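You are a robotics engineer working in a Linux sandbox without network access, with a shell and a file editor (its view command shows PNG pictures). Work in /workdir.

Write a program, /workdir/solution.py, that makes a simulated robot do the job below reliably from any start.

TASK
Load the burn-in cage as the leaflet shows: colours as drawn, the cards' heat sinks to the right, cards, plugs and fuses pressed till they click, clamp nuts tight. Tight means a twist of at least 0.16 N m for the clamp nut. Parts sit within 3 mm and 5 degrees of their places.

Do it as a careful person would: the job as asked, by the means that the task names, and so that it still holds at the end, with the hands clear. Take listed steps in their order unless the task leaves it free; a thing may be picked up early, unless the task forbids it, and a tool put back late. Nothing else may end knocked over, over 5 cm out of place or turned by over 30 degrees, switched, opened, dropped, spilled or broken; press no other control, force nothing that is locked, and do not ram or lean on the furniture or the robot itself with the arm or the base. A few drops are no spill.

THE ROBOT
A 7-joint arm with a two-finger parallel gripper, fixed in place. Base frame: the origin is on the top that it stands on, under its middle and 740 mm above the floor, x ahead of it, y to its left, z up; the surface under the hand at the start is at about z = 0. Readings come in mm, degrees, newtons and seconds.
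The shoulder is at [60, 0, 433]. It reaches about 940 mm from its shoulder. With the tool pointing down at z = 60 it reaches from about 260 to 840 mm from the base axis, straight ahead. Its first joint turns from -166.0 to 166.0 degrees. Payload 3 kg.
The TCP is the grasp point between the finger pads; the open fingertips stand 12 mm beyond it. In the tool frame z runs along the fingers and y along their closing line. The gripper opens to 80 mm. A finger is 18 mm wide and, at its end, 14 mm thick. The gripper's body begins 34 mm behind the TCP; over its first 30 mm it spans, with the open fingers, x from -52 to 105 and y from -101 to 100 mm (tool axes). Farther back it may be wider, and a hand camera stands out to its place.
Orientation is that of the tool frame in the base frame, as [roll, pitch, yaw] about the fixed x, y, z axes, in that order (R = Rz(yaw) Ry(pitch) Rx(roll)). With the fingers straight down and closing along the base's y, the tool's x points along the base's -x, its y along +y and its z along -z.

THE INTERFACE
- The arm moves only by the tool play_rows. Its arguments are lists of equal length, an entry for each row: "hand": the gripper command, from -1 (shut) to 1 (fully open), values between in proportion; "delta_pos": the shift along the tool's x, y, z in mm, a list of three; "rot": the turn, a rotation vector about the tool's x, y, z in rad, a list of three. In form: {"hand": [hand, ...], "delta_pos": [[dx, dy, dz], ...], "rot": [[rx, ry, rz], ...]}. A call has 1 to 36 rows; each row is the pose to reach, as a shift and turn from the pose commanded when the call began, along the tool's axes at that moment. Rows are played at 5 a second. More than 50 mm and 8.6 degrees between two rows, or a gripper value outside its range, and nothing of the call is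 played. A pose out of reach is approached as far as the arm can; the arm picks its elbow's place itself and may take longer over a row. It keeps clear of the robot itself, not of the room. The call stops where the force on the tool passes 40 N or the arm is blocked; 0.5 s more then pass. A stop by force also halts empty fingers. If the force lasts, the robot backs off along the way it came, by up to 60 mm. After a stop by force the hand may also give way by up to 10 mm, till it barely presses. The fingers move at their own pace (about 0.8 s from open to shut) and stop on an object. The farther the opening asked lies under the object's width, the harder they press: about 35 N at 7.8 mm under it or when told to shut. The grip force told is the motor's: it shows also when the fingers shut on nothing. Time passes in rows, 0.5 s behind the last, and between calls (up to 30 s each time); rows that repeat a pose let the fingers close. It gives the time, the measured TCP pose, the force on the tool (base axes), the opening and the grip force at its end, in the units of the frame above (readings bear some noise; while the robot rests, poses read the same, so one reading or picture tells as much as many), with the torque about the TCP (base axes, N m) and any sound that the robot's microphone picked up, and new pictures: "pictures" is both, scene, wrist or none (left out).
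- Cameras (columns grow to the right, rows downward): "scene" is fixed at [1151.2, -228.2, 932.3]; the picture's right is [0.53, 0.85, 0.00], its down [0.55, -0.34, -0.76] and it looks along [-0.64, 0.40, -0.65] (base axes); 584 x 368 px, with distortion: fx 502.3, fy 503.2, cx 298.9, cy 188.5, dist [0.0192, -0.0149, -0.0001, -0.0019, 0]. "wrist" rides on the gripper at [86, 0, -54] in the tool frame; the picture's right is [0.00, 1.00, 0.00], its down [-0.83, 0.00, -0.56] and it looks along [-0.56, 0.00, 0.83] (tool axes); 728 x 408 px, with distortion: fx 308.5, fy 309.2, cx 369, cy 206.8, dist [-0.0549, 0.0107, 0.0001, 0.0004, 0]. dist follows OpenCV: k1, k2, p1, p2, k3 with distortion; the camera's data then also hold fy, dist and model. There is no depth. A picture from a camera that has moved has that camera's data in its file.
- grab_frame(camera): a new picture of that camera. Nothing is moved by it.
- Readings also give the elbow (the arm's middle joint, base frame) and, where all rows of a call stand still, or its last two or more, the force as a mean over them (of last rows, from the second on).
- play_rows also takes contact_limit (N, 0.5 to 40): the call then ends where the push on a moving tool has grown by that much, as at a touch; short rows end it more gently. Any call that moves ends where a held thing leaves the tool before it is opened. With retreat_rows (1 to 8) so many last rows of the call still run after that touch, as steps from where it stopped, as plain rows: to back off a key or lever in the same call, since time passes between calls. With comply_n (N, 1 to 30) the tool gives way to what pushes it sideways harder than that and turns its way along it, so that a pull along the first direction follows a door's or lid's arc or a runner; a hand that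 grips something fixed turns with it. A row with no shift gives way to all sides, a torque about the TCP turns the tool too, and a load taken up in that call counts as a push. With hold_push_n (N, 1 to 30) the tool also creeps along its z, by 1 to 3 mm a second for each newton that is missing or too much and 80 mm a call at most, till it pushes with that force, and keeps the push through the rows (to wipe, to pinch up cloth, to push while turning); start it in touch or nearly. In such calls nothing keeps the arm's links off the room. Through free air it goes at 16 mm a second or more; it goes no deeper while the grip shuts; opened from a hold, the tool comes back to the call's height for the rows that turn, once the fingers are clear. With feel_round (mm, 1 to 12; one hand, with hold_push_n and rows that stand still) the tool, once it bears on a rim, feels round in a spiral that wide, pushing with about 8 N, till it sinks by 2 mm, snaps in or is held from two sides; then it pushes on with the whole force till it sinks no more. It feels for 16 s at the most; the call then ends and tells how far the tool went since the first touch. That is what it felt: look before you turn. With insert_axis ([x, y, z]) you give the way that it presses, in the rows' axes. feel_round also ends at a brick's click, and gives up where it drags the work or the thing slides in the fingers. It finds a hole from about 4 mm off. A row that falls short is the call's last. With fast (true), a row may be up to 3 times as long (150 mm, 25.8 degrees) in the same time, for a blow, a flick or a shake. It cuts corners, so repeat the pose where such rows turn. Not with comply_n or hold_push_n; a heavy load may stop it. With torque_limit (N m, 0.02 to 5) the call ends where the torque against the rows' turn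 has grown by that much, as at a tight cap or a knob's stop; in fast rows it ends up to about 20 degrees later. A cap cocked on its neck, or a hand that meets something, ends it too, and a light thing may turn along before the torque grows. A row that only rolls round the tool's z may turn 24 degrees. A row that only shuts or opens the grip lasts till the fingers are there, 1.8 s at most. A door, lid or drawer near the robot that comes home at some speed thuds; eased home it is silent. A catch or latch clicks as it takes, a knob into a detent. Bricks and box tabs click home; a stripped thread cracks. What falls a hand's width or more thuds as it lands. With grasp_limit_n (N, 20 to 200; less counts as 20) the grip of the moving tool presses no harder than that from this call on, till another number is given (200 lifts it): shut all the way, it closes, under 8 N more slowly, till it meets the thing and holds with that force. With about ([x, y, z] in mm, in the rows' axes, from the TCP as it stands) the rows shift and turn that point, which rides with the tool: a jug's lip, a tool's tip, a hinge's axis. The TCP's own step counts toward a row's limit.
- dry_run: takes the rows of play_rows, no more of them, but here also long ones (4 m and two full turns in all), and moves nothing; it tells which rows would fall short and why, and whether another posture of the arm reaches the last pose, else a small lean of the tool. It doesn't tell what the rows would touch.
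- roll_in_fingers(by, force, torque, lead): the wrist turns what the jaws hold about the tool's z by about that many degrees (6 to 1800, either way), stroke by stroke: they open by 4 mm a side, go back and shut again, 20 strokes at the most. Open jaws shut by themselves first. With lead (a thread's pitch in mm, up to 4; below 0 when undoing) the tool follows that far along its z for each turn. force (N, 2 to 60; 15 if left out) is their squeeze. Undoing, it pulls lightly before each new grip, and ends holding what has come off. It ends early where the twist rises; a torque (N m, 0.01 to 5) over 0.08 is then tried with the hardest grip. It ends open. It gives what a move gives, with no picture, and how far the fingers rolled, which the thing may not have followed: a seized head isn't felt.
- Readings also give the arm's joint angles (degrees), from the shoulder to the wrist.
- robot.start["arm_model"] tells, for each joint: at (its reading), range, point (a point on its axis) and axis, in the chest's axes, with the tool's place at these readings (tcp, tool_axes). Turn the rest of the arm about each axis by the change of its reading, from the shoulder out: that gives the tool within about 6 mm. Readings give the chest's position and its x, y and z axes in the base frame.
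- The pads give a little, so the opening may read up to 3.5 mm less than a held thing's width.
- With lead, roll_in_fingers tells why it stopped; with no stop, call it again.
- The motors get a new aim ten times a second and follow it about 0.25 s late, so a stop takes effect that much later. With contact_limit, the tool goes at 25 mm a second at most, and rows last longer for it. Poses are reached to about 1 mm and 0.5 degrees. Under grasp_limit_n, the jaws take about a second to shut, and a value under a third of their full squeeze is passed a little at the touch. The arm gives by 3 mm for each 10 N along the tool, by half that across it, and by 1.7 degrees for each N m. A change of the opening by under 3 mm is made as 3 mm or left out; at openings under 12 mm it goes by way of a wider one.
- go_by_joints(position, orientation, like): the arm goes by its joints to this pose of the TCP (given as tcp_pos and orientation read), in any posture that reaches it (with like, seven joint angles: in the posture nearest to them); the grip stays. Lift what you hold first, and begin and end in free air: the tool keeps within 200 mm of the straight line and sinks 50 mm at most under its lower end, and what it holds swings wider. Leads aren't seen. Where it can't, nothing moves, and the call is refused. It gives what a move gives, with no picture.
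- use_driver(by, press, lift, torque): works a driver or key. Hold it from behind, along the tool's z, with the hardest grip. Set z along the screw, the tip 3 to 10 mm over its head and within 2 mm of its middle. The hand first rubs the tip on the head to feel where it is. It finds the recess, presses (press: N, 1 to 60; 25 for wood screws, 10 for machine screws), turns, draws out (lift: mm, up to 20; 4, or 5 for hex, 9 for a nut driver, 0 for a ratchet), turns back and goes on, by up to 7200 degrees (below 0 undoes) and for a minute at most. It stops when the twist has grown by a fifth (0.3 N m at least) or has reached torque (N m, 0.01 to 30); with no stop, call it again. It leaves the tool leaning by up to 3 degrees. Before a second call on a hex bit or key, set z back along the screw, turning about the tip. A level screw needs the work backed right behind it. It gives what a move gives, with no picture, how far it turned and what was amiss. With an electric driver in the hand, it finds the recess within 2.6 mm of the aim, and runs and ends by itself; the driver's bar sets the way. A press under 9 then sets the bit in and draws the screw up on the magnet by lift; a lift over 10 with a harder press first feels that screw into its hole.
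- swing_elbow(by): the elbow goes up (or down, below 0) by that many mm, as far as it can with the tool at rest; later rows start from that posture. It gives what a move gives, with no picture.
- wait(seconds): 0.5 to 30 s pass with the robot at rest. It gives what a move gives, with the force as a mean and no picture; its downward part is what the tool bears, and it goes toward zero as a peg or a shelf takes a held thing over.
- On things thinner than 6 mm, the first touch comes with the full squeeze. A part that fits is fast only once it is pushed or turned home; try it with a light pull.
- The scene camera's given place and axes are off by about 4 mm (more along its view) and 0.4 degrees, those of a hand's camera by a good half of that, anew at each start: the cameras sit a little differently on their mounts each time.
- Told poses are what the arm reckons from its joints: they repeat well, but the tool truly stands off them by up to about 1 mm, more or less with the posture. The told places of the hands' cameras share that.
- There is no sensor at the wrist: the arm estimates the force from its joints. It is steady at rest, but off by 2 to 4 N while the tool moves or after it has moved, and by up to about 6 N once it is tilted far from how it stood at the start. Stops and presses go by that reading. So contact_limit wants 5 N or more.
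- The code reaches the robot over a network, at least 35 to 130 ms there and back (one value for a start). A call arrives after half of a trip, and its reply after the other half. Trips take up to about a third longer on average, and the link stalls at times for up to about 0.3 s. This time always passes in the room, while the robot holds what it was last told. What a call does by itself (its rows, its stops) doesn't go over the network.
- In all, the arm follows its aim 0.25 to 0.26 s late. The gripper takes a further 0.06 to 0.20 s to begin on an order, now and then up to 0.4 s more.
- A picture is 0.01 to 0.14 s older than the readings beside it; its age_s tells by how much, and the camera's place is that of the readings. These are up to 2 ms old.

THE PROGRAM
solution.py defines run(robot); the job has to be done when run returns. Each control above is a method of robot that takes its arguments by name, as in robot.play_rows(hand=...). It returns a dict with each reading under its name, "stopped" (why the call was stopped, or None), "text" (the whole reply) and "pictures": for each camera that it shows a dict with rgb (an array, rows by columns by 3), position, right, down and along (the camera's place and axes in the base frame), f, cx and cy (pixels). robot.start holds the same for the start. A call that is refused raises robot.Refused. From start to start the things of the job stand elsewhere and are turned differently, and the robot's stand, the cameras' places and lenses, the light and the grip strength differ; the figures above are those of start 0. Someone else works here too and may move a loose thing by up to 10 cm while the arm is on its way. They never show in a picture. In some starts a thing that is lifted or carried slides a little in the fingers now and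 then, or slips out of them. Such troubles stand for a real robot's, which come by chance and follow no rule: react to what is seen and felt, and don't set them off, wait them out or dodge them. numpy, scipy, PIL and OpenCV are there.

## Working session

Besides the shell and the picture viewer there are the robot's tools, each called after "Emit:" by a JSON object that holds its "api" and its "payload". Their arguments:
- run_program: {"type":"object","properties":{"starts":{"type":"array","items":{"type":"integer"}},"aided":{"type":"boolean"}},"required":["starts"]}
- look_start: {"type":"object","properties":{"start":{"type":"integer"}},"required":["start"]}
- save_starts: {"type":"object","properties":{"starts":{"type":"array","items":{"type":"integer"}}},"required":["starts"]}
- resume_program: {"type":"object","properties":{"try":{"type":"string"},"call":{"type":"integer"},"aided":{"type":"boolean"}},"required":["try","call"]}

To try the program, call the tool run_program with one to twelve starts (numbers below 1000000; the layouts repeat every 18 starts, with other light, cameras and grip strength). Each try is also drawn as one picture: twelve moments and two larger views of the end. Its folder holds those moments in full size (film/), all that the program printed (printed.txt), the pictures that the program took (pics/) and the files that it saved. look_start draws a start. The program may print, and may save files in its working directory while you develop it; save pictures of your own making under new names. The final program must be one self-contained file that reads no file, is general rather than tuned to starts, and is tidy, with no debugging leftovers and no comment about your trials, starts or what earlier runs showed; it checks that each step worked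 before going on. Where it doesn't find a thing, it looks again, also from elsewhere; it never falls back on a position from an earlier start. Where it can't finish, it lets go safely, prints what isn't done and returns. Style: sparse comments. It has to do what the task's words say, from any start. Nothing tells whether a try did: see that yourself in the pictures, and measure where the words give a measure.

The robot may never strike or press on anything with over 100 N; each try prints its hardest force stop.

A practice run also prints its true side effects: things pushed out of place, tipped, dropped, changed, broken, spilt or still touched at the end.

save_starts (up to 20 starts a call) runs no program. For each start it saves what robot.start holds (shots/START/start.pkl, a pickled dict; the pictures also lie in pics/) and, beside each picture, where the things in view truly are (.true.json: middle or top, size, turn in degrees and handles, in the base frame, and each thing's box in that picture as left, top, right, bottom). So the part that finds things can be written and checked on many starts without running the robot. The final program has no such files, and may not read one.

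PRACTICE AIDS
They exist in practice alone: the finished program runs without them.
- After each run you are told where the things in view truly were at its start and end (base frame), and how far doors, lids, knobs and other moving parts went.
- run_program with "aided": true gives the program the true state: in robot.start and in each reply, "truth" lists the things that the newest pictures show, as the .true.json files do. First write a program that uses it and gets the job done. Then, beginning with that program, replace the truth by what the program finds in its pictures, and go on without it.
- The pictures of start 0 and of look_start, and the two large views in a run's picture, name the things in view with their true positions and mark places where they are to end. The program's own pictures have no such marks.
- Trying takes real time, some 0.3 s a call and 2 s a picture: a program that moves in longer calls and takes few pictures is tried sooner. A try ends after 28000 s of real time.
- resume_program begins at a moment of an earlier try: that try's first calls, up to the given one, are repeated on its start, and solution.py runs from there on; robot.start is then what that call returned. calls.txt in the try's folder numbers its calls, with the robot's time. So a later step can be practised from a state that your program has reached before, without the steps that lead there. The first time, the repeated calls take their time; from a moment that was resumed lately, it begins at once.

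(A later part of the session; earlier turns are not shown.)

```bash
cd /workdir && cat src/h_plan.py
```

```text
# ---------------------------------------------------------------- choosing grips

REGRIP_COST, FAILURE_COST = 14.0, 10.0


class Stance:
    """The hand round a part at a pose: the grip, the arm's joints and how wide the fingers may open."""

    def __init__(self, grip, pose, joints, opening, cost):
        self.grip, self.pose, self.joints, self.opening, self.cost = grip, pose, joints, opening, cost
        self.tool = pose @ grip.pose


def cheapest(options):
    return min(filter(None, options), key=lambda option: option.cost, default=None)


def swept(boxes, tool, heights):
    """Boxes that ride on the tool, at these heights on its way down to a pose."""
    return np.concatenate([carry(backed(height, tool), boxes) for height in heights])


def stance(arm, grip, pose, obstacles, cost=0.0, width=None):
    """How well the hand can come down on a part in this grip and leave again, or None."""
    tool, width = pose @ grip.pose, width or grip.width
    if tool[2, 2] > -0.45 or abs(tool[2, 1]) > 0.75:
        return None
    low = clearance(carry(tool, HAND_BOXES), GROUND_BOXES)
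    if low < 4 or clearance(carry(tool, finger_boxes(width + 4)), GROUND_BOXES) < 0.8:
        return None
    near = obstacles[clearance(box((-30, -30, -10), (30, 30, 60), shift(*tool[:3, 3]))[None], obstacles, each=True) < 150]
    low = min(low, clearance(swept(HAND_BOXES, tool, (0, 30, 70)), np.concatenate([near, carry(arm.base, TRUNK_BOXES)])))
    if low < 3:
        return None
    room, spare = -1.0, 0.0
    for play in (5.0, 3.5, 2.5, 1.5) if width else (0.0,):
        if (play or 5) > room:
            fingers = swept(finger_boxes(width + 2 * play), tool, (0, 14, 28, 50))
            room, spare = max((room, spare), (min(clearance(fingers, near), play or 5), play))
    found = room > 0.3 and arm.posture(tool)
    above = found and arm.posture(backed(60, tool), found[0])
    if not above:
        return None
    if clearance(arm_boxes([arm.shoulder @ f for f in link_frames(found[0])]), np.concatenate([obstacles, GROUND_BOXES])) < 10:
        return None
    cost += grip.cost + (found[1] + above[1]) / 2 + 8 * (1 + tool[2, 2]) + 12 * tool[2, 1] ** 2
    cost += 8 * max(0, 1 - room / 4) ** 2 + 8 * max(0, 1 - low / 14) ** 2 + max(0, np.abs(above[0] - found[0]).max() - 30) / 10
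    cost += FAILURE_COST * sum(np.all(np.array(gap(tool, failed)) < (6, 12)) for failed in arm.failures)
    return Stance(grip, pose, found[0], width + 2 * spare, cost)


def grips_as_it_lies(part):
    """Grips from about above for a part in any pose."""
    kind, down, found = part.kind, -part.pose[2, :3], []
    for (point, closing, width, depth), lean in itertools.product(kind.holds, both_ways(15, 30, 45)):
        if abs(closing @ down) < 0.75:
            along = apply(turn(closing, lean), unit(down - closing * (closing @ down)))
            found += pinch(point + depth * along, closing, along, width, 3 + 4 * (width < 3), kind.name in ("guide", "card", "bar"))
    return [grip for grip in found
            if clearance(swept(finger_boxes(grip.width + 2), part.pose @ grip.pose, (0, 12, 25, 40)), part.boxes) > 0.4
            and clearance(swept(HAND_BOXES, part.pose @ grip.pose, (0, 30)), part.boxes) > 4]


def taking(arm, kind, grip, pose, obstacles, skews=(0,)):
    """The best stance to pick a part up; in a skewed one, the closing fingers turn the part."""
    options = []
    for same, skew in itertools.product(kind.same, skews):
        across = kind.span(grip.pose[:3, 0]) * abs(np.sin(np.radians(skew)))
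        width = grip.width * np.cos(np.radians(skew)) + across
        options.append(stance(arm, grip, about(pose, np.r_[0, 0, 0, 0, 0, skew]) @ same, obstacles, abs(skew) / 3, width))
    return cheapest(options)


def putting(arm, kind, grip, pose, obstacles):
    """The best stance to set a part down on the mat; it settles from a slight tilt, a card from a steep one."""
    options = []
    for same in kind.same:
        along = (pose @ same @ grip.pose)[:3, 2]
        for tilt in (0, 10, 35, 55, 68, 75)[:6 if kind.name == "card" else 2]:
            if not tilt or along[2] > -0.87:
                tilted = about(pose @ same, np.r_[0, 0, 0, unit(np.cross(Z, along)) * tilt])
                rise = apply(pose, kind.shape.corners)[:, 2].min() - apply(tilted, kind.shape.corners)[:, 2].min()
                aside = unit(along * (1, 1, 0)) * 40 * (1 - np.cos(np.radians(tilt)))
                options.append(stance(arm, grip, shift(*aside + rise * Z) @ tilted, obstacles, tilt / 10))
    return cheapest(options)


def free_spots(part, obstacles, count=6):
    """Open places on the mat, or on the table just in front of it, where a part can be set down."""
    size = part.kind.span(unit(np.ones(3))) / 2
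    points = level_grid(MAT, 15, MAT_Z).reshape(-1, 3)
    front = np.array([(x, MAT[2] - size - 15, 0) for x in np.arange(MAT[0], MAT[1], 30)])
    points = np.vstack([points[inside(points, MAT) > size + 8], front])
    room = np.array([clearance(box((-1, -1, 0), (1, 1, 60), shift(*point))[None], obstacles) for point in points])
    worth = np.minimum(room, size + 60) - np.linalg.norm(points - part.pose[:3, 3], axis=1) / 14 + 3 * points[:, 2]
    worth[room < size + 10] = -np.inf
    spots = []
    while len(spots) < count and np.isfinite(worth.max()):
        spots.append(points[np.argmax(worth)])
        worth[np.linalg.norm(points - spots[-1], axis=1) < max(55, 2 * size)] = -np.inf
    return spots


class Move:
    """One carry of a part, to its seat or to a place where it will rest and be gripped anew."""

    def __init__(self, cost, take, put, rest):
        self.cost, self.take, self.put, self.rest = cost, take, put, rest


class Planner:
    """Finds the cheapest chain of grips that brings a part to its seat."""

    def __init__(self, arm, part, seat):
        self.arm, self.part, self.kind, self.seat = arm, part, part.kind, seat
        self.obstacles = arm.obstacles(without=part)
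        for name in ("take", "when_held", "floor", "when_lying"):
            setattr(self, name, functools.cache(getattr(self, name)))

    def stops(self):
        yaws = range(0, 180 if self.kind in (FUSE, BAR) else 360, 30)
        rests = [turn(Z, yaw) @ rest for rest in self.kind.lays for yaw in yaws if not (self.kind is NUT and yaw and rest[2, 2] > 0.5)]
        return [shift(*spot) @ rest for spot in free_spots(self.part, self.obstacles) for rest in rests]

    def first_grips(self):
        """The usual grips, and others too if the part lies askew or those do not reach it."""
        if not self.part.askew and any(self.take(None, grip) for grip in self.kind.grips):
            return self.kind.grips
        return self.kind.grips + grips_as_it_lies(self.part)

    def take(self, stop, grip):
        if stop is not None:
            return taking(self.arm, self.kind, grip, self.stops[stop], self.obstacles)
        if grip not in self.kind.grips:
            return stance(self.arm, grip, self.part.pose, self.obstacles)
        found = taking(self.arm, self.kind, grip, self.part.pose, self.obstacles)
        if not found and self.kind.name == "plug" and not grip.final and (self.part.pose @ grip.pose)[2, 2] < -0.9:
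            found = taking(self.arm, self.kind, grip, self.part.pose, self.obstacles, (-25, -14, 14, 25))
        return found

    def when_held(self, grip, regrips):
        if not regrips:
            ways = itertools.product(enumerate(self.kind.releases), self.kind.same if grip.final else [])
            put = cheapest(stance(self.arm, grip, up(height, self.seat) @ same, self.obstacles, 5 * k) for (k, height), same in ways)
            return put and Move(put.cost, None, put, None)
        best, floor = None, self.floor(regrips)
        for stop, rest in enumerate(self.stops):
            detour = norm(rest[:3, 3] - self.part.pose[:3, 3]) / 80
            steep = self.kind.name == "card" or any((rest @ same @ grip.pose)[2, 2] < -0.45 for same in self.kind.same)
            if steep and floor + detour + 2 < (best.cost if best else np.inf):
                then = self.when_lying(stop, regrips - 1)
                if then and REGRIP_COST + detour + then.cost < (best.cost if best else np.inf):
                    put = putting(self.arm, self.kind, grip, rest, self.obstacles)
                    best = cheapest([best, put and Move(put.cost + REGRIP_COST + detour + then.cost, None, put, rest)])
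        return best

    def floor(self, regrips):
        """The least that a held part's way can cost with so many regrips."""
        best = cheapest(self.when_held(grip, 0) for grip in self.kind.grips)
        return best.cost + (REGRIP_COST + 5 * (regrips > 1)) * regrips if best else np.inf

    def when_lying(self, stop, regrips):
        """The first move from a stop, or with None from where the part is, with just so many regrips."""
        best, ways = None, self.first_grips if stop is None else self.kind.grips
        takes = [self.take(stop, grip) for grip in ways if regrips or self.when_held(grip, 0)]
        for rank, take in enumerate(sorted(filter(None, takes), key=lambda take: take.cost)):
            if not best or take.cost + self.floor(regrips) < best.cost and (rank < 12 or not regrips):
                then = self.when_held(take.grip, regrips)
                best = cheapest([best, then and Move(take.cost + then.cost, take, then.put, then.rest)])
        return best

    def ways_to_lay_down(self, grip):
        """Moves that only free the hand, one for each free place."""
        moves = []
        for _, rests in itertools.groupby(self.stops, key=lambda rest: tuple(rest[:2, 3])):
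            puts = [(putting(self.arm, self.kind, grip, rest, self.obstacles), rest) for rest in rests]
            moves.append(cheapest(put and Move(put.cost, None, put, rest) for put, rest in puts))
        return sorted(filter(None, moves), key=lambda move: move.cost)


def choose_move(arm, parts, seat):
    """Of these like parts, the one that is easiest to bring to the seat, and its first move."""
    planners, best = [Planner(arm, part, seat) for part in parts], (None, None)
    for regrips in range(4):
        for planner in planners:
            if best[1] and (best[1].cost < planner.floor(regrips) + 3 * regrips or regrips > 1 and planner.kind.name == "card"):
                continue
            move = planner.when_lying(None, regrips)
            if move and not (best[1] and best[1].cost <= move.cost):
                best = planner.part, move
    return best
```

```bash
cd /workdir && cat src/i_job.py
```

```text
# ---------------------------------------------------------------- the job

NUT_TORQUE, NUT_PITCH = 0.28, 0.8
MOST_MOVES, MOST_MISHAPS = 20, 4
WINDOW = (-520, 520, -320, 240)
ROUND = [(-340, -10), (-210, -10), (-290, 130), (-120, 150), (60, 215), (200, 150), (350, 130), (400, -70), (270, -110), (170, -60)]
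WIDER_ROUND = [(-440, 60), (-330, 40), (-400, -170), (-240, -170), (-70, -190), (-50, 0), (50, 60), (100, -190), (180, 0), (300, 30),
               (320, -210), (460, -130), (460, 100), (280, 190)]


class Job:
    def __init__(self, robot):
        self.arm = Arm(robot)
        self.todo = None
        self.way_back, self.lodged = None, None

    # -- looking round

    def sweep(self, places, **options):
        views = (self.arm.look_at(np.array([x, y, 15.0]), 250, **options) for x, y in places)
        return [view for view in views if view]

    def views_of(self, point, sides=(90, 270)):
        views = (self.arm.look_at(point, 230, side + np.array(both_ways(25, 50))) for side in sides)
        return [view for view in views if view]

    def prepare(self):
        arm = self.arm
        views = locate_kit(arm) + self.sweep(ROUND, square=3)
        self.todo = seats(*self.read_leaflet(views))
        self.take_stock(views)
        stored = [part for part in arm.parts if not part.askew]
        arm.fixtures["holders"] = np.array([B for part in stored for B in holder_boxes(part)]).reshape(-1, 4, 4)
        del arm.fixtures["unknown"]

    def read_leaflet(self, views):
        arm, sheet = self.arm, find_leaflet(views)
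        for x in (100, -50, 250, -200):
            if sheet is None:
                views = views + self.sweep([(x, 230)], yaws=(60, 90, 120, 240, 270, 300))
                sheet = find_leaflet(views)
        if sheet is None:
            raise Trouble("the leaflet was not found")
        arm.fixtures["leaflet"] = leaflet_boxes(sheet)
        readings = [found for found in (read_colours(view, sheet) for view in views) if found]
        for distance, leans in ((230, (-15, 0)), (260, (0, 15)), (210, (-30, -15)), (300, (15, 0, -15))):
            view = arm.look_at(apply(sheet, DRAWING_AT), distance, range(30, 151, 15), leans, square=1)
            found = view and read_colours(view, sheet)
            if found in readings:
                return found
            readings += [found] if found else []
        if not readings:
            raise Trouble("the leaflet could not be read")
        return max(readings, key=readings.count)

    def loose(self, kind):
        return [part for part in self.arm.parts if part.kind is kind and not part.seated]

    def missing(self):
        wanted = collections.Counter(kind for kind, _ in self.todo)
        return [kind for kind in wanted for _ in range(wanted[kind] - len(self.loose(kind)))]

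    def take_stock(self, views=None):
        """Finds all loose parts anew, and looks from more places if one of them does not show."""
        arm, views = self.arm, views or self.sweep(ROUND, square=3)
        arm.parts = [part for part in arm.parts if part.seated] + [self.lodged] * bool(self.lodged)
        for places in ([], WIDER_ROUND):
            if self.missing():
                views = views + self.sweep(places, leans=(-15, -30, 0))
                arm.parts += find_parts(self.missing(), views, WINDOW, arm.parts, arm.fixtures["leaflet"])
                for kind in self.missing():
                    arm.parts += self.find_fallen_card(kind, views) if kind.name == "card" else []
        arm.fixtures["clutter"] = find_clutter(views, arm.parts)
        note("stock", len(arm.parts), *[f"{p.kind.label[0] + p.kind.name[0]}{p.pose[:3, 3].round().astype(int).tolist()}{p.score:.2f}".replace(' ', '') for p in arm.parts if not p.seated])

    def find_fallen_card(self, kind, views):
        arm = self.arm
        for handle in Clues(kind, views, arm.parts, arm.fixtures).handles(WINDOW, 2):
            part = fit_fallen_card(kind, handle, views + self.views_of(handle, (90, 210, 330)), arm.parts, arm.fixtures)
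            note("fallen", kind.label, handle, part.pose[:3, 3], part.pose[2, :3], round(part.score, 2))
            if part.score > 0.55:
                return [part]
        return []

    def sight(self, part, views):
        """Refits a part that lies under the camera and tells how far its pose changed."""
        pose, share = fit_resting(part.kind, part.pose, views, blockers_near(self.arm.parts, part.pose, part))
        change = gap(pose, part.pose)
        note("sight", part.kind.label, pose[:3, 3], np.array(change), round(share, 2))
        if share < 0.42:
            raise Trouble(f"the {part.kind.label} is not where it was")
        part.pose = pose
        return change

    def sits(self, kind, seat, heights, views):
        """The height at which these views show a part of this kind in its place, or None."""
        blockers = [p.blocker for p in self.arm.parts if p.seated]
        fits = [fit_part(kind, up(height, seat), views, (1, 1, 1, 1.5, 1.5, 1.5), (5, 3, 2, 2), blockers) for height in heights]
        pose, share = max(fits, key=lambda found: found[1])
        aside, height = norm((pose - seat)[:2, 3]), (pose - seat)[2, 3]
        note("sits", kind.label, (pose - seat)[:3, 3], rotation_of(inverse(seat) @ pose), round(share, 2))
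        if share > 0.5 and aside < 2.8 and min(heights) - 2.5 < height < max(heights) + 2.5 and gap(pose, seat)[1] < 5:
            return height
        return None

    # -- picking up

    def pick(self, part, take):
        """Takes a part; gives up without a touch, for a new plan, if it lies otherwise than was planned for."""
        arm, offset = self.arm, inverse(part.pose) @ take.tool
        arm.travel(backed(arm.headroom(take.tool, take.joints, (70, 60)), take.tool), take.joints)
        arm.width = max(take.opening, 50)
        views = [arm.look()]
        distance, angle = self.sight(part, views)
        if distance > 2.5 or angle > 6 and part.kind is not NUT:
            return False
        arm.width = take.opening
        views.append(arm.look(backed(50 if part.askew else 26, part.pose @ offset)))
        self.sight(part, views)
        tool = part.pose @ offset
        arm.failures.append(tool)
        if not arm.line(tool, 5, contact_limit=7):
            if arm.pose[2, 3] > tool[2, 3] + 1.6:
                raise Trouble(f"the fingers met something at the {part.kind.label}")
            arm.line(tool)
        if not max(take.grip.width - 3.6, 0.3) < arm.grip(0) < take.grip.width + 1.5:
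            arm.grip(take.opening)
            raise Trouble(f"the {part.kind.label} was not gripped well")
        miss = inverse(arm.pose) @ tool
        arm.held, arm.held_width = part, arm.reading["opening"]
        arm.hold = take.grip.pose @ inverse(nudge(np.r_[miss[0, 3], 0, miss[2, 3], 0, rotation_of(miss)[1], 0]))
        back = Stance(take.grip, tool @ inverse(take.grip.pose), take.joints, take.opening, 0.0)
        self.way_back = None if part.askew else Move(0, None, back, back.pose)
        if part.askew and not arm.line(backed(30, arm.aim), 5, 0, contact_limit=18) and not arm.line(up(30, arm.aim), 5, 0, contact_limit=18):
            self.let_go(take.opening, self.held_pose())
            raise Trouble(f"the {part.kind.label} is stuck")
        self.rise(part.kind.clear + 40, part.kind.clear + 20)
        arm.failures.pop()
        return True

    def rise(self, height, least=None):
        """Goes straight up, slowly at first; as little as least will do where the arm is cramped."""
        arm = self.arm
        height = arm.headroom(arm.aim, arm.joints, np.linspace(least or height, height, 3))
        heights = [h for h in (3, 8, 15, 25, 40, 60, 80, 100, 125) if h < height] + [height]
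        if not arm.play([(up if arm.held else backed)(h, arm.aim) for h in heights]):
            raise Trouble("the hand was stopped on its way up")

    def check_hold(self, view):
        arm = self.arm
        hold, share = fit_held(arm.held.kind, arm.hold, view)
        note("hold", arm.held.kind.label, (inverse(hold) @ arm.hold @ (0, 0, 8, 1))[[0, 2]] - (0, 8), round(rotation_of(inverse(hold) @ arm.hold)[1], 1), round(share, 2))
        if share > 0.45:
            arm.hold = hold

    # -- setting down

    def held_pose(self):
        return self.arm.pose @ inverse(self.arm.hold)

    def let_go(self, opening, pose):
        arm = self.arm
        arm.grip(opening)
        arm.held.pose, arm.held = pose, None

    def set_down(self, move, leeway=4.0):
        """Lowers the held part till it touches; a card that is let go on its edge then tips over."""
        arm, put = self.arm, move.put
        tipping = gap(put.pose, move.rest)[1] > 30 and arm.held.kind.name == "card"
        clear = 12 + arm.held.kind.clear * (move is self.way_back)
        height = arm.headroom(put.pose @ arm.hold, put.joints, (clear + 35, clear + 20))
        arm.travel(up(height, put.pose) @ arm.hold, put.joints)
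        self.check_hold(arm.look())
        arm.line(up(clear, put.pose) @ arm.hold, 15, 0)
        for _ in range(2):
            arm.line(up(-2.5, put.pose) @ arm.hold, 2, contact_limit=5)
            landed = self.held_pose()
            note("set down", landed[:3, 3] - put.pose[:3, 3])
            if landed[2, 3] < put.pose[2, 3] + leeway + 8 * tipping:
                self.let_go(80 if tipping else put.opening, shift(*(landed - put.pose)[:2, 3]) @ move.rest)
                return self.rise(60 if tipping else 45, 30)
        self.rise(clear + 20)
        raise Trouble("something lies where a part was to be set down")

    def true_seat(self, view, seat):
        """The seat as this view of the board shows it."""
        arm = self.arm
        view = view.without([apply(self.held_pose(), arm.held.kind.shape.corners)] if arm.held else [])
        origin, _, share = fit_board([view], (1, 1, 0.4, 0.02, 0.02, 0.3), (4, 3, 2, 2), [p.blocker for p in arm.parts if p.seated])
        note("board", (origin @ seat - seat)[:3, 3], rotation_of(origin)[2].round(2), round(share, 2))
        return origin @ seat if share > 0.4 else seat

    def set_in(self, put, seat):
        """Lowers the held part into its place, drives it home where the grip allows, lets go and rises."""
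        arm, part, kind = self.arm, self.arm.held, self.arm.held.kind
        release = put.pose[2, 3] - seat[2, 3]
        turned, target = inverse(up(release, seat)) @ put.pose, seat
        lowest, entered = (release, release + 2) if release > kind.proud + 1 else (kind.proud - 4, kind.entered)

        def tool(height):
            return up(height, target) @ turned @ arm.hold

        def height():
            return self.held_pose()[2, 3] - target[2, 3]

        arm.travel(tool(arm.headroom(tool(0), put.joints, kind.clear + np.array([55, 40, 20]))), put.joints)
        arm.failures.append(put.tool)
        view, clicks = arm.look(), arm.clicks
        self.check_hold(view)
        target = self.true_seat(view, seat)
        for attempt in range(5):
            view = arm.look(tool(kind.clear + 12), 15)
            self.check_hold(view)
            target = self.true_seat(view, seat)
            distance, angle = gap(arm.hold, put.grip.pose)
            if (distance > 3 or angle > 4) and not stance(arm, Grip(arm.hold, put.grip.width, 0, True), put.pose, arm.obstacles()):
                raise Trouble(f"the {kind.label} has slid too far in the fingers")
            arm.line(tool(kind.clear + 4), 5)
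            arm.line(tool(lowest), 3, contact_limit=7)
            note("set in", kind.label, (self.held_pose() - target)[:3, 3])
            if attempt and entered < height() < kind.clear + 2:
                arm.play([arm.aim] * 3, hold_push_n=8, feel_round=1.0 + attempt, insert_axis=(-arm.aim[2, :3]).tolist())
                note("felt", (self.held_pose() - target)[:3, 3])
            if height() < entered + 0.15 * attempt:
                break
        else:
            raise Trouble(f"the {kind.label} did not go in")
        arm.failures.pop()
        if kind.clicks and release < 1 and arm.clicks == clicks:
            arm.line(up(-11 - height(), arm.aim), 1.5, 0, contact_limit=25)
            note("pushed", height(), arm.clicks - clicks)
        part.home = arm.clicks > clicks and height() < 2 if kind.clicks else kind is not NUT
        if kind is NUT:
            arm.held = None
            return self.tighten(part)
        self.let_go(put.opening, up(height(), seat) @ turned)
        self.rise(28)

    def press(self, part, seat):
        """Presses a part that has been set in with the shut fingers till it clicks."""
        arm, clicks, depth = self.arm, self.arm.clicks, np.inf
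        top = (part.kind.boxes[:, 2, 3] + part.kind.boxes[:, 3, 2]).max()
        clear = max(part.kind.proud, (part.pose - seat)[2, 3]) + 10
        for spot in np.outer((0, -6, 6), X if part.kind is FUSE else Y):
            obstacles, options = arm.obstacles(without=part), []
            for yaw, lean in itertools.product(range(0, 360, 15), both_ways(8, 16)):
                grip = Grip(hand_down(spot + (top + 12 + abs(lean) / 8) * Z, yaw, lean), 0, abs(lean) / 3, True)
                options.append(stance(arm, grip, seat, obstacles, gap(seat @ grip.pose, arm.aim)[1] / 20))
            way = cheapest(options)
            if not way:
                continue
            note("press way", describe(way))
            arm.grip(0)
            if np.any(np.array(gap(up(clear, way.tool), arm.aim)) > (50, 10)):
                arm.travel(up(clear + 25, way.tool), way.joints)
            arm.line(up(clear, way.tool), 10)
            for force in (10, 22, 35):
                arm.line(up(-15, way.tool), 1.5, 0, contact_limit=force)
                depth = arm.pose[2, 3] - way.tool[2, 3]
                note("press", force, round(depth, 1), arm.clicks - clicks)
                if arm.clicks > clicks or depth < -3 or depth > part.kind.proud + 4 and force > 20:
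                    break
            self.rise(35)
            if arm.clicks > clicks or not -3 < depth < part.kind.proud + 4:
                break
        if not -3 < depth < (2.5 if arm.clicks > clicks else 1):
            raise Trouble(f"the {part.kind.label} did not click home")
        part.home = True

    def reach_round(self, part):
        """Brings the open fingers round a nut that sits on its stud."""
        arm = self.arm
        way = taking(arm, NUT, NUT.grips[0], part.pose, arm.obstacles(without=part))
        if not way:
            raise Trouble("a nut on its stud is out of reach")
        arm.travel(up(50, way.tool), way.joints)
        arm.width = way.opening
        if not arm.line(way.tool, 5, contact_limit=7):
            raise Trouble("the fingers met something at a nut")

    def tighten(self, part):
        arm = self.arm
        for _ in range(4):
            arm.call("roll_in_fingers", by=1800, force=20, torque=NUT_TORQUE, lead=NUT_PITCH)
            arm.aim, arm.width = arm.pose, arm.reading["opening"]
            note("rolled", arm.reading["fingers rolled"], arm.pose[2, 3].round(1), arm.reading["stopped"])
            part.home = "torque asked for" in arm.reading["text"]
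            if part.home:
                break
        self.rise(35)
        if not part.home:
            raise Trouble("a nut did not come tight")

    # -- the steps

    def plan(self):
        """The next move for one of the like steps that are due, which becomes the first; fallen parts go first."""
        for step in [step for step in self.todo if step[0].name == self.todo[0][0].name]:
            kind, seat = step
            parts = self.loose(kind)
            fallen = [p for p in parts if inside(p.pose[:3, 3], BOARD_EDGE) > -15 or kind.name == "card" and p.askew]
            for choice in (fallen, [p for p in parts if p not in fallen]):
                part, move = choose_move(self.arm, choice, seat)
                if move:
                    note("move", kind.label, round(move.cost), describe(move.take), describe(move.put))
                    self.todo.sort(key=lambda other: other is not step)
                    return part, move
        raise Trouble(f"no {self.todo[0][0].label} was found within reach")

    def advance(self):
        """Makes one move toward a step's end and tells whether the step is done."""
        arm, part, self.lodged = self.arm, self.lodged, None
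        if not part:
            part, move = self.plan()
            if not self.pick(part, move.take):
                return False
            if move.rest is not None:
                self.set_down(move)
                if part.kind.name == "card":
                    self.take_stock()
                return False
            self.set_in(move.put, self.todo[0][1])
        kind, seat = self.todo[0]
        if kind.clicks and not part.home:
            self.press(part, seat)
        if kind is NUT and not part.home:
            self.reach_round(part)
            self.tighten(part)
        part.pose = seat
        view = arm.look(up(arm.headroom(arm.aim, arm.joints, (45, 30, 15)), arm.aim))
        if self.sits(kind, seat, [0], [view]) is None and self.sits(kind, seat, [0], self.views_of(seat[:3, 3])) is None:
            raise Trouble(f"the {kind.label} does not sit right")
        part.seated = True
        return True

    def put_away(self):
        """Sets the held part down where it was taken or else in a free place."""
        arm = self.arm
        moves = Planner(arm, arm.held, None).ways_to_lay_down(Grip(arm.hold, arm.held_width, 0, False))
        for move, leeway in zip([self.way_back] * bool(self.way_back) + moves, (4, 8, 15, 25)):
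            with contextlib.suppress(Trouble):
                return self.set_down(move, leeway)
            if not arm.held or arm.slipped:
                break
        raise Trouble("a part could not be set down")

    def free_hand(self):
        """Rises with open fingers, after setting down what they still hold."""
        arm = self.arm
        arm.aim = arm.pose
        if arm.slipped:
            self.let_go(arm.held_width + 8, arm.held.pose)
        least = arm.held.kind.clear + 20 if arm.held and arm.pose[2, 3] < 160 else 20
        self.rise(np.clip(190 - arm.aim[2, 3], least, 90), least)
        if arm.held:
            self.put_away()
            self.rise(40, 10)
        arm.grip(80)

    def recover(self):
        """Finds out anew where the parts are; the one at work may be in its place already."""
        kind, seat = self.todo[0]
        self.free_hand()
        height = self.sits(kind, seat, {0, kind.proud, *kind.releases}, self.views_of(seat[:3, 3]))
        self.lodged = None if height is None else Part(kind, up(height, seat))
        self.take_stock()

    def do_step(self):
        mishaps, troubled = 0, False
        for _ in range(MOST_MOVES):
            try:
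                if troubled:
                    self.recover()
                troubled = False
                checkpoint(self)
                if self.advance():
                    return
            except Trouble as trouble:
                note("TROUBLE", trouble)
                mishaps, troubled = mishaps + 1, True
                if mishaps > MOST_MISHAPS:
                    raise
        raise Trouble(f"the {self.todo[0][0].label} could not be brought to its place")

    def work(self):
        if self.todo is None:
            self.prepare()
        while self.todo:
            self.do_step()
            del self.todo[0]


def run(robot):
    job = Job(robot)
    restore(job)
    try:
        job.work()
        print("The cage is loaded.")
    except Trouble as trouble:
        undone = ", ".join(kind.label for kind, _ in job.todo) if job.todo else "all steps"
        print(f"Stopped because {trouble}. Not done: {undone}.")
    for _ in range(2):
        with contextlib.suppress(Trouble):
            return job.free_hand()
```

```bash
cd /workdir && python3 build.py && python3 lint.py; cat lint.py ed.py tr.sh nt.sh; cat dev.py d3.py d6.py why.py; ls runs
```

```text
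unused half in hide_fingers
unused inset in outline
unused corners in misses
unused z6 in postures
unused both in grips
unused count in vote
unused error in state
unused heights in read_colours
unused slot in read_colours
unused yaw in guesses
unused typical in flip_evidence
unused fitted in find_parts
unused yaws in stops
unused rests in stops
unused blockers in sits
unused globals ['plug_kind', 'card_kind', 'PIN_Z']
unused attrs []
import ast, builtins, symtable, sys, re
src=open(sys.argv[1] if len(sys.argv)>1 else 'solution.py').read()
top=symtable.symtable(src,'s','exec'); G={s.get_name() for s in top.get_symbols() if s.is_assigned() or s.is_imported() or s.is_namespace()}
used=set()
def walk(t):
    for s in t.get_symbols():
        if s.is_referenced() and (s.is_global() or t is top):
            used.add(s.get_name())
            if s.get_name() not in G and not hasattr(builtins,s.get_name()): print('undefined',s.get_name(),'in',t.get_name())
        elif t.get_type()=='function' and s.is_local() and not s.is_referenced() and not s.is_parameter() and not s.get_name().startswith(('_','.')) and not any(s.get_name() in [x.get_name() for x in c.get_symbols()] for c in t.get_children()): print('unused',s.get_name(),'in',t.get_name())
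    for c in t.get_children(): walk(c)
walk(top); print('unused globals',[g for g in G-used if g[0]!='_'])
tree=ast.parse(src); defs={n.name for n in ast.walk(tree) if isinstance(n,ast.FunctionDef)}
attrs={n.attr for n in ast.walk(tree) if isinstance(n,ast.Attribute) and isinstance(n.ctx,ast.Store)}|defs
for n in ast.walk(tree):
    if isinstance(n,ast.Attribute) and isinstance(n.value,ast.Name) and n.value.id in('self','arm','part','kind','job','move','put','take','view','way','grip') and n.attr not in attrs: print('attr?',n.value.id,n.attr,n.lineno)
loads={n.attr for n in ast.walk(tree) if isinstance(n,ast.Attribute) and isinstance(n.ctx,ast.Load)}
print('unused attrs',[a for a in attrs-loads-G-used if a[0]!='_' and len(re.findall(r'\b'+a+r'\b',src))<2])
def sub(f,a,b,n=1):
    f=f if '/' in f or f.endswith('hook.py') else __import__('glob').glob(f'/workdir/src/{f}*.py')[0]
    s=open(f).read(); assert s.count(a)>=1,(f,a); open(f,'w').write(s.replace(a,b,n))
def between(f,a,b,new):
    f=__import__('glob').glob(f'/workdir/src/{f}*.py')[0]
    s=open(f).read(); i=s.index(a); j=len(s) if b is None else s.index(b,i+1); open(f,'w').write(s[:i]+new+s[j:])
#!/bin/bash
# tr.sh run from to
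awk -v a=$2 -v b=$3 '/^[0-9]/{n=$1} n>=a && n<=b' runs/$1/trace.txt | sed "s/  */ /g; s/the force on the tool changed.*/touch/; s/{'pictures': 'wrist'}/pic/; s/'contact_limit'/cl/; s/ q \[[^]]*\]/${4:+&}/" | cut -c1-${W:-210}
#!/bin/bash
# nt.sh run from to [pattern]: notes with call numbers
awk -v a=$2 -v b=$3 '/^[0-9]/{n=$1} n>=a && n<=b && /^#/{print n, $0}' runs/$1/trace.txt | grep -E "${4:-.}" | sed "s/  */ /g; s/\[ /[/g; s/ # / /" | cut -c1-${W:-150}
import glob, pickle, json, sys, time
for _f in sorted(glob.glob('/workdir/src/*.py')): exec(compile(open(_f).read(),_f,'exec'))
def load(run, frame=np.eye(4), corr=np.zeros(6)):
    out=[]
    for r in pickle.load(open(glob.glob(f'/workdir/runs/{run}*/log.pkl')[0],'rb')):
        tool=tool_pose(dict(tcp_pos=r['tcp'],orientation=r['ori']))
        out.append(View(r['pic'],inverse(frame)@View.told_pose(r['pic'])@nudge(corr),inverse(frame)@tool,r['opening']))
    return out
def draw(view,items,scale=2,crop=None,gamma=.75,wire=False):
    im=(255*(view.rgb[...,::-1]/255.)**gamma).astype(np.uint8)
    o=np.zeros(2)
    if crop is not None:
        if len(crop)==2: 
            c=np.round(view.project(np.array(crop[0],float))).astype(int); h=crop[1]
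            c=np.clip(c,h,view.size-h); crop=(c[0]-h,c[1]-h,c[0]+h,c[1]+h)
        im=im[crop[1]:crop[3],crop[0]:crop[2]]; o=np.array(crop[:2])
    im=cv2.resize(im,None,fx=scale,fy=scale,interpolation=cv2.INTER_CUBIC)
    for shape,c in items:
        if c.shape==(4,4): c=apply(c,shape.corners)
        if wire:
            P=np.concatenate([np.linspace(c[i],c[j],int(2+norm(c[i]-c[j])*1.0)) for i,j,_,_ in shape.edges])
        else:
            f=shape.outline(c,view,view.pose,2.)
            if not f: continue
            P=c[f[0]]+f[2][:,None]*(c[f[1]]-c[f[0]])+f[4]*(not wire)
        P=P[~shape.hides(c,P-(0 if wire else f[4]),view.pose[:3,3])]
        for p in (view.project(P)-o+.5)*scale-.5: cv2.circle(im,tuple(np.round(p*4).astype(int)),3,(255,0,255),-1,cv2.LINE_AA,2)
    return im
def tile(ims,cols,out='v/a.png'):
    h=max(i.shape[0] for i in ims); w=max(i.shape[1] for i in ims); rows=(len(ims)+cols-1)//cols
    M=np.zeros((rows*h,cols*w,3),np.uint8)
    for k,i in enumerate(ims): M[k//cols*h:k//cols*h+i.shape[0],k%cols*w:k%cols*w+i.shape[1]]=i
    cv2.imwrite('/workdir/'+out,M)
def tri(obs):
    A=np.zeros((3,3)); b=np.zeros(3)
    for v,uv in obs:
        d=unit(v.rays([uv])[0]); M=np.eye(3)-np.outer(d,d); A+=M; b+=M@v.pose[:3,3]
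    P=np.linalg.solve(A,b)
    return P.round(1),[np.round(v.project(P)-uv,1) for v,uv in obs]
np.set_printoptions(suppress=True,precision=2,linewidth=180)
MOUNT0=shift(86,0,-54)@twist([-26.8,-26.8,87.1])
def load2(run, frame=np.eye(4), corr=np.zeros(6), fine=False):
    out=[]
    for r in pickle.load(open(glob.glob(f'/workdir/runs/{run}*/log.pkl')[0],'rb')):
        tool=tool_pose(dict(tcp_pos=r['tcp'],orientation=r['ori']))
        if fine: tool[:3,:3]=View.told_pose(r['pic'])[:3,:3]@MOUNT0[:3,:3].T
        out.append(View(r['pic'],inverse(frame)@tool@MOUNT0@nudge(corr),inverse(frame)@tool,r['opening']))
    return out
def fat(r):
    if isinstance(r,str): return r
    r=dict(r); r['pictures']={k:{a:(cv2.imdecode(b,1) if a=='rgb' else b) for a,b in p.items()} for k,p in r['pictures'].items()}
    return r
def logof(run): return pickle.load(open(glob.glob(f'/workdir/runs/{run}/log.pkl')[0],'rb'))
def views_of(run,cal=None):
    base,mount=cal or pickle.load(open(f'/workdir/runs/{run}/cal.pkl','rb'))[:2]; out={}
    for n,(name,kw,r) in enumerate(logof(run)):
        if n and not isinstance(r,str) and 'wrist' in r['pictures'] and 'tcp_pos' in r:
            r=fat(r); T=base@tool_pose(r); out[n]=View(r['pictures']['wrist'],T@mount,T,r['opening'])
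    return out
def bgr(v,g=.8): return (255*(np.clip(v.rgb[...,::-1],0,255)/255.)**g).astype(np.uint8)

def shapefit(build,g,views,reaches=(8,6,4,3,2,2),spread=3):
    names=list(g); g0=np.array(list(g.values()),float)
    S=build(*g0); c0=S.corners; D=[(build(*(g0+e*.1)).corners-c0)*10 for e in np.eye(len(g0))]
    st=lambda x:(c0+sum(d*v for d,v in zip(D,x)),[v.pose for v in views])
    x,sh=fit(S,views,st,[spread]*len(g0),reaches)
    print({n:round(float(v),2) for n,v in zip(names,g0+x)},round(sh,2))
    return S,st(x)[0]
from dev import *
def st(run): return pickle.load(open(f'runs/{run}/states.pkl','rb'))
def views(run):
    log=logof(run); b=st(run)[1]; out={}
    last=b[max(b)][1]
    for n,(i,a) in b.items():
        r=fat(log[i][2])
        if 'wrist' not in r['pictures']: continue
        T=last['base']@tool_pose(r); out[n]=View(r['pictures']['wrist'],T@last['mount'],T,r['opening'],last['gain'])
    return out,last
if __name__=='__main__':
  ims=[]
  for s in (18,19,29,32):
    V,a=views(f'009_start{s}'); ks=sorted(V)
    sheet=find_leaflet([V[k] for k in ks[:15]]); print(s,apply(sheet,(102,48.5,0)),heading(sheet[:,0]))
    for k in ks[-2:]:
        v=V[k]; im=bgr(v); c=np.round(v.project(apply(sheet,(102,48.5,0)))).astype(int)
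        x0,y0=max(c[0]-90,0),max(c[1]-70,0); im=cv2.resize(im[y0:y0+140,x0:x0+180],None,fx=3,fy=3,interpolation=cv2.INTER_CUBIC)
        for heights in ((56.5, 67), (31, 36)):
            spots = np.array([[(102 + x * 11.8 / 32 + dx, y + dy, 0) for y in heights for dx in (-0.8, 0.8) for dy in (-0.8, 0.8)] for x in SLOTS])
            uv = v.project(apply(sheet, spots))
            for p in uv.reshape(-1,2): cv2.circle(im,tuple(np.round((p-(x0,y0)+.5)*3).astype(int)),1,(255,0,255),-1)
            print(np.median(sample(v.rgb, uv), 1).round().astype(int).tolist(), v.shows(uv).all())
        ims.append(im)
  tile(ims,2)
from d3 import *
KINDS={k.label:k for k in [GUIDE,FUSE,BAR,NUT,*CARDS.values(),*PLUGS.values()]}
def state_at(run,n):
    b=st(run)[1]; return b[n][1]
def next_state(run,n):
    b=st(run)[1]; return b[min(k for k in b if k>n)][1]
def view_at(run,ns):
    log=logof(run); b=st(run)[1]; out=[]
    for n in ns:
        i,a=b[n]; r=fat(log[i][2]); T=a['base']@tool_pose(r); out.append(View(r['pictures']['wrist'],T@a['mount'],T,r['opening'],a['gain']))
    return out
def crop(v,P,h=45,size=400,items=()):
    return draw(v,items,size/(2*h),(P,h),.65)
def arm_at(run,n,key=None):
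    """An Arm in the state it had after call n, with the world of the latest picture or checkpoint."""
    log=logof(run); cps,b=st(run); first=min(b); off=first-b[first][0]
    cands=[(k,0,v[1]) for k,v in b.items() if k<=n]+[(k,1,v['arm']) for k,v in cps.items() if k<=n]
    d=dict(max(cands,key=lambda c:c[:2])[2]) if cands else {}
    class R: start=fat(log[0][2])
    arm=Arm(R)
    if d:
        parts=[]
        for v in d.pop('parts'):
            p=Part(KINDS[v['kind']],v['pose']); vars(p).update({**v,'kind':p.kind}); parts.append(p)
        held=d.pop('held'); vars(arm).update(d); arm.parts=parts; arm.held=None if held is None else parts[held]
    arm.reading=fat(log[n-off if b else n][2]); arm.aim=arm.pose
    return arm
import collections, dev
_src=open('/workdir/src/h_plan.py').read(); _s=_src[_src.index('def stance'):_src.index('def grips_as_it')]
for _k,_r in enumerate(['angle','ground','hand','room/reach','links']): _s=_s.replace('return None',f'return "{_r}"' if _r!='room/reach' else 'return "room" if room<=0.3 else "reach" if not found else "above"',1)
exec(_s.replace('def stance','def why_not'),vars(dev)); why_not=dev.why_not
def tally(rs): return dict(collections.Counter(r if isinstance(r,str) else 'ok' for r in rs))
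002_start2
003_start0
004_start1
005_start0
006_start1
007_start0
007_start1
007_start11
007_start14
007_start2
007_start9
008_start1
009_start18
009_start19
009_start20
009_start27
009_start29
009_start32
010_start36
010_start38
010_start39
010_start45
010_start47
010_start50
011_start54
011_start56
011_start57
011_start63
011_start65
011_start68
012_start54
012_start56
012_start57
012_start63
012_start65
012_start68
013_start54
013_start56
013_start57
013_start63
013_start65
013_start68
014_start72
014_start73
014_start74
014_start81
014_start83
014_start86
```

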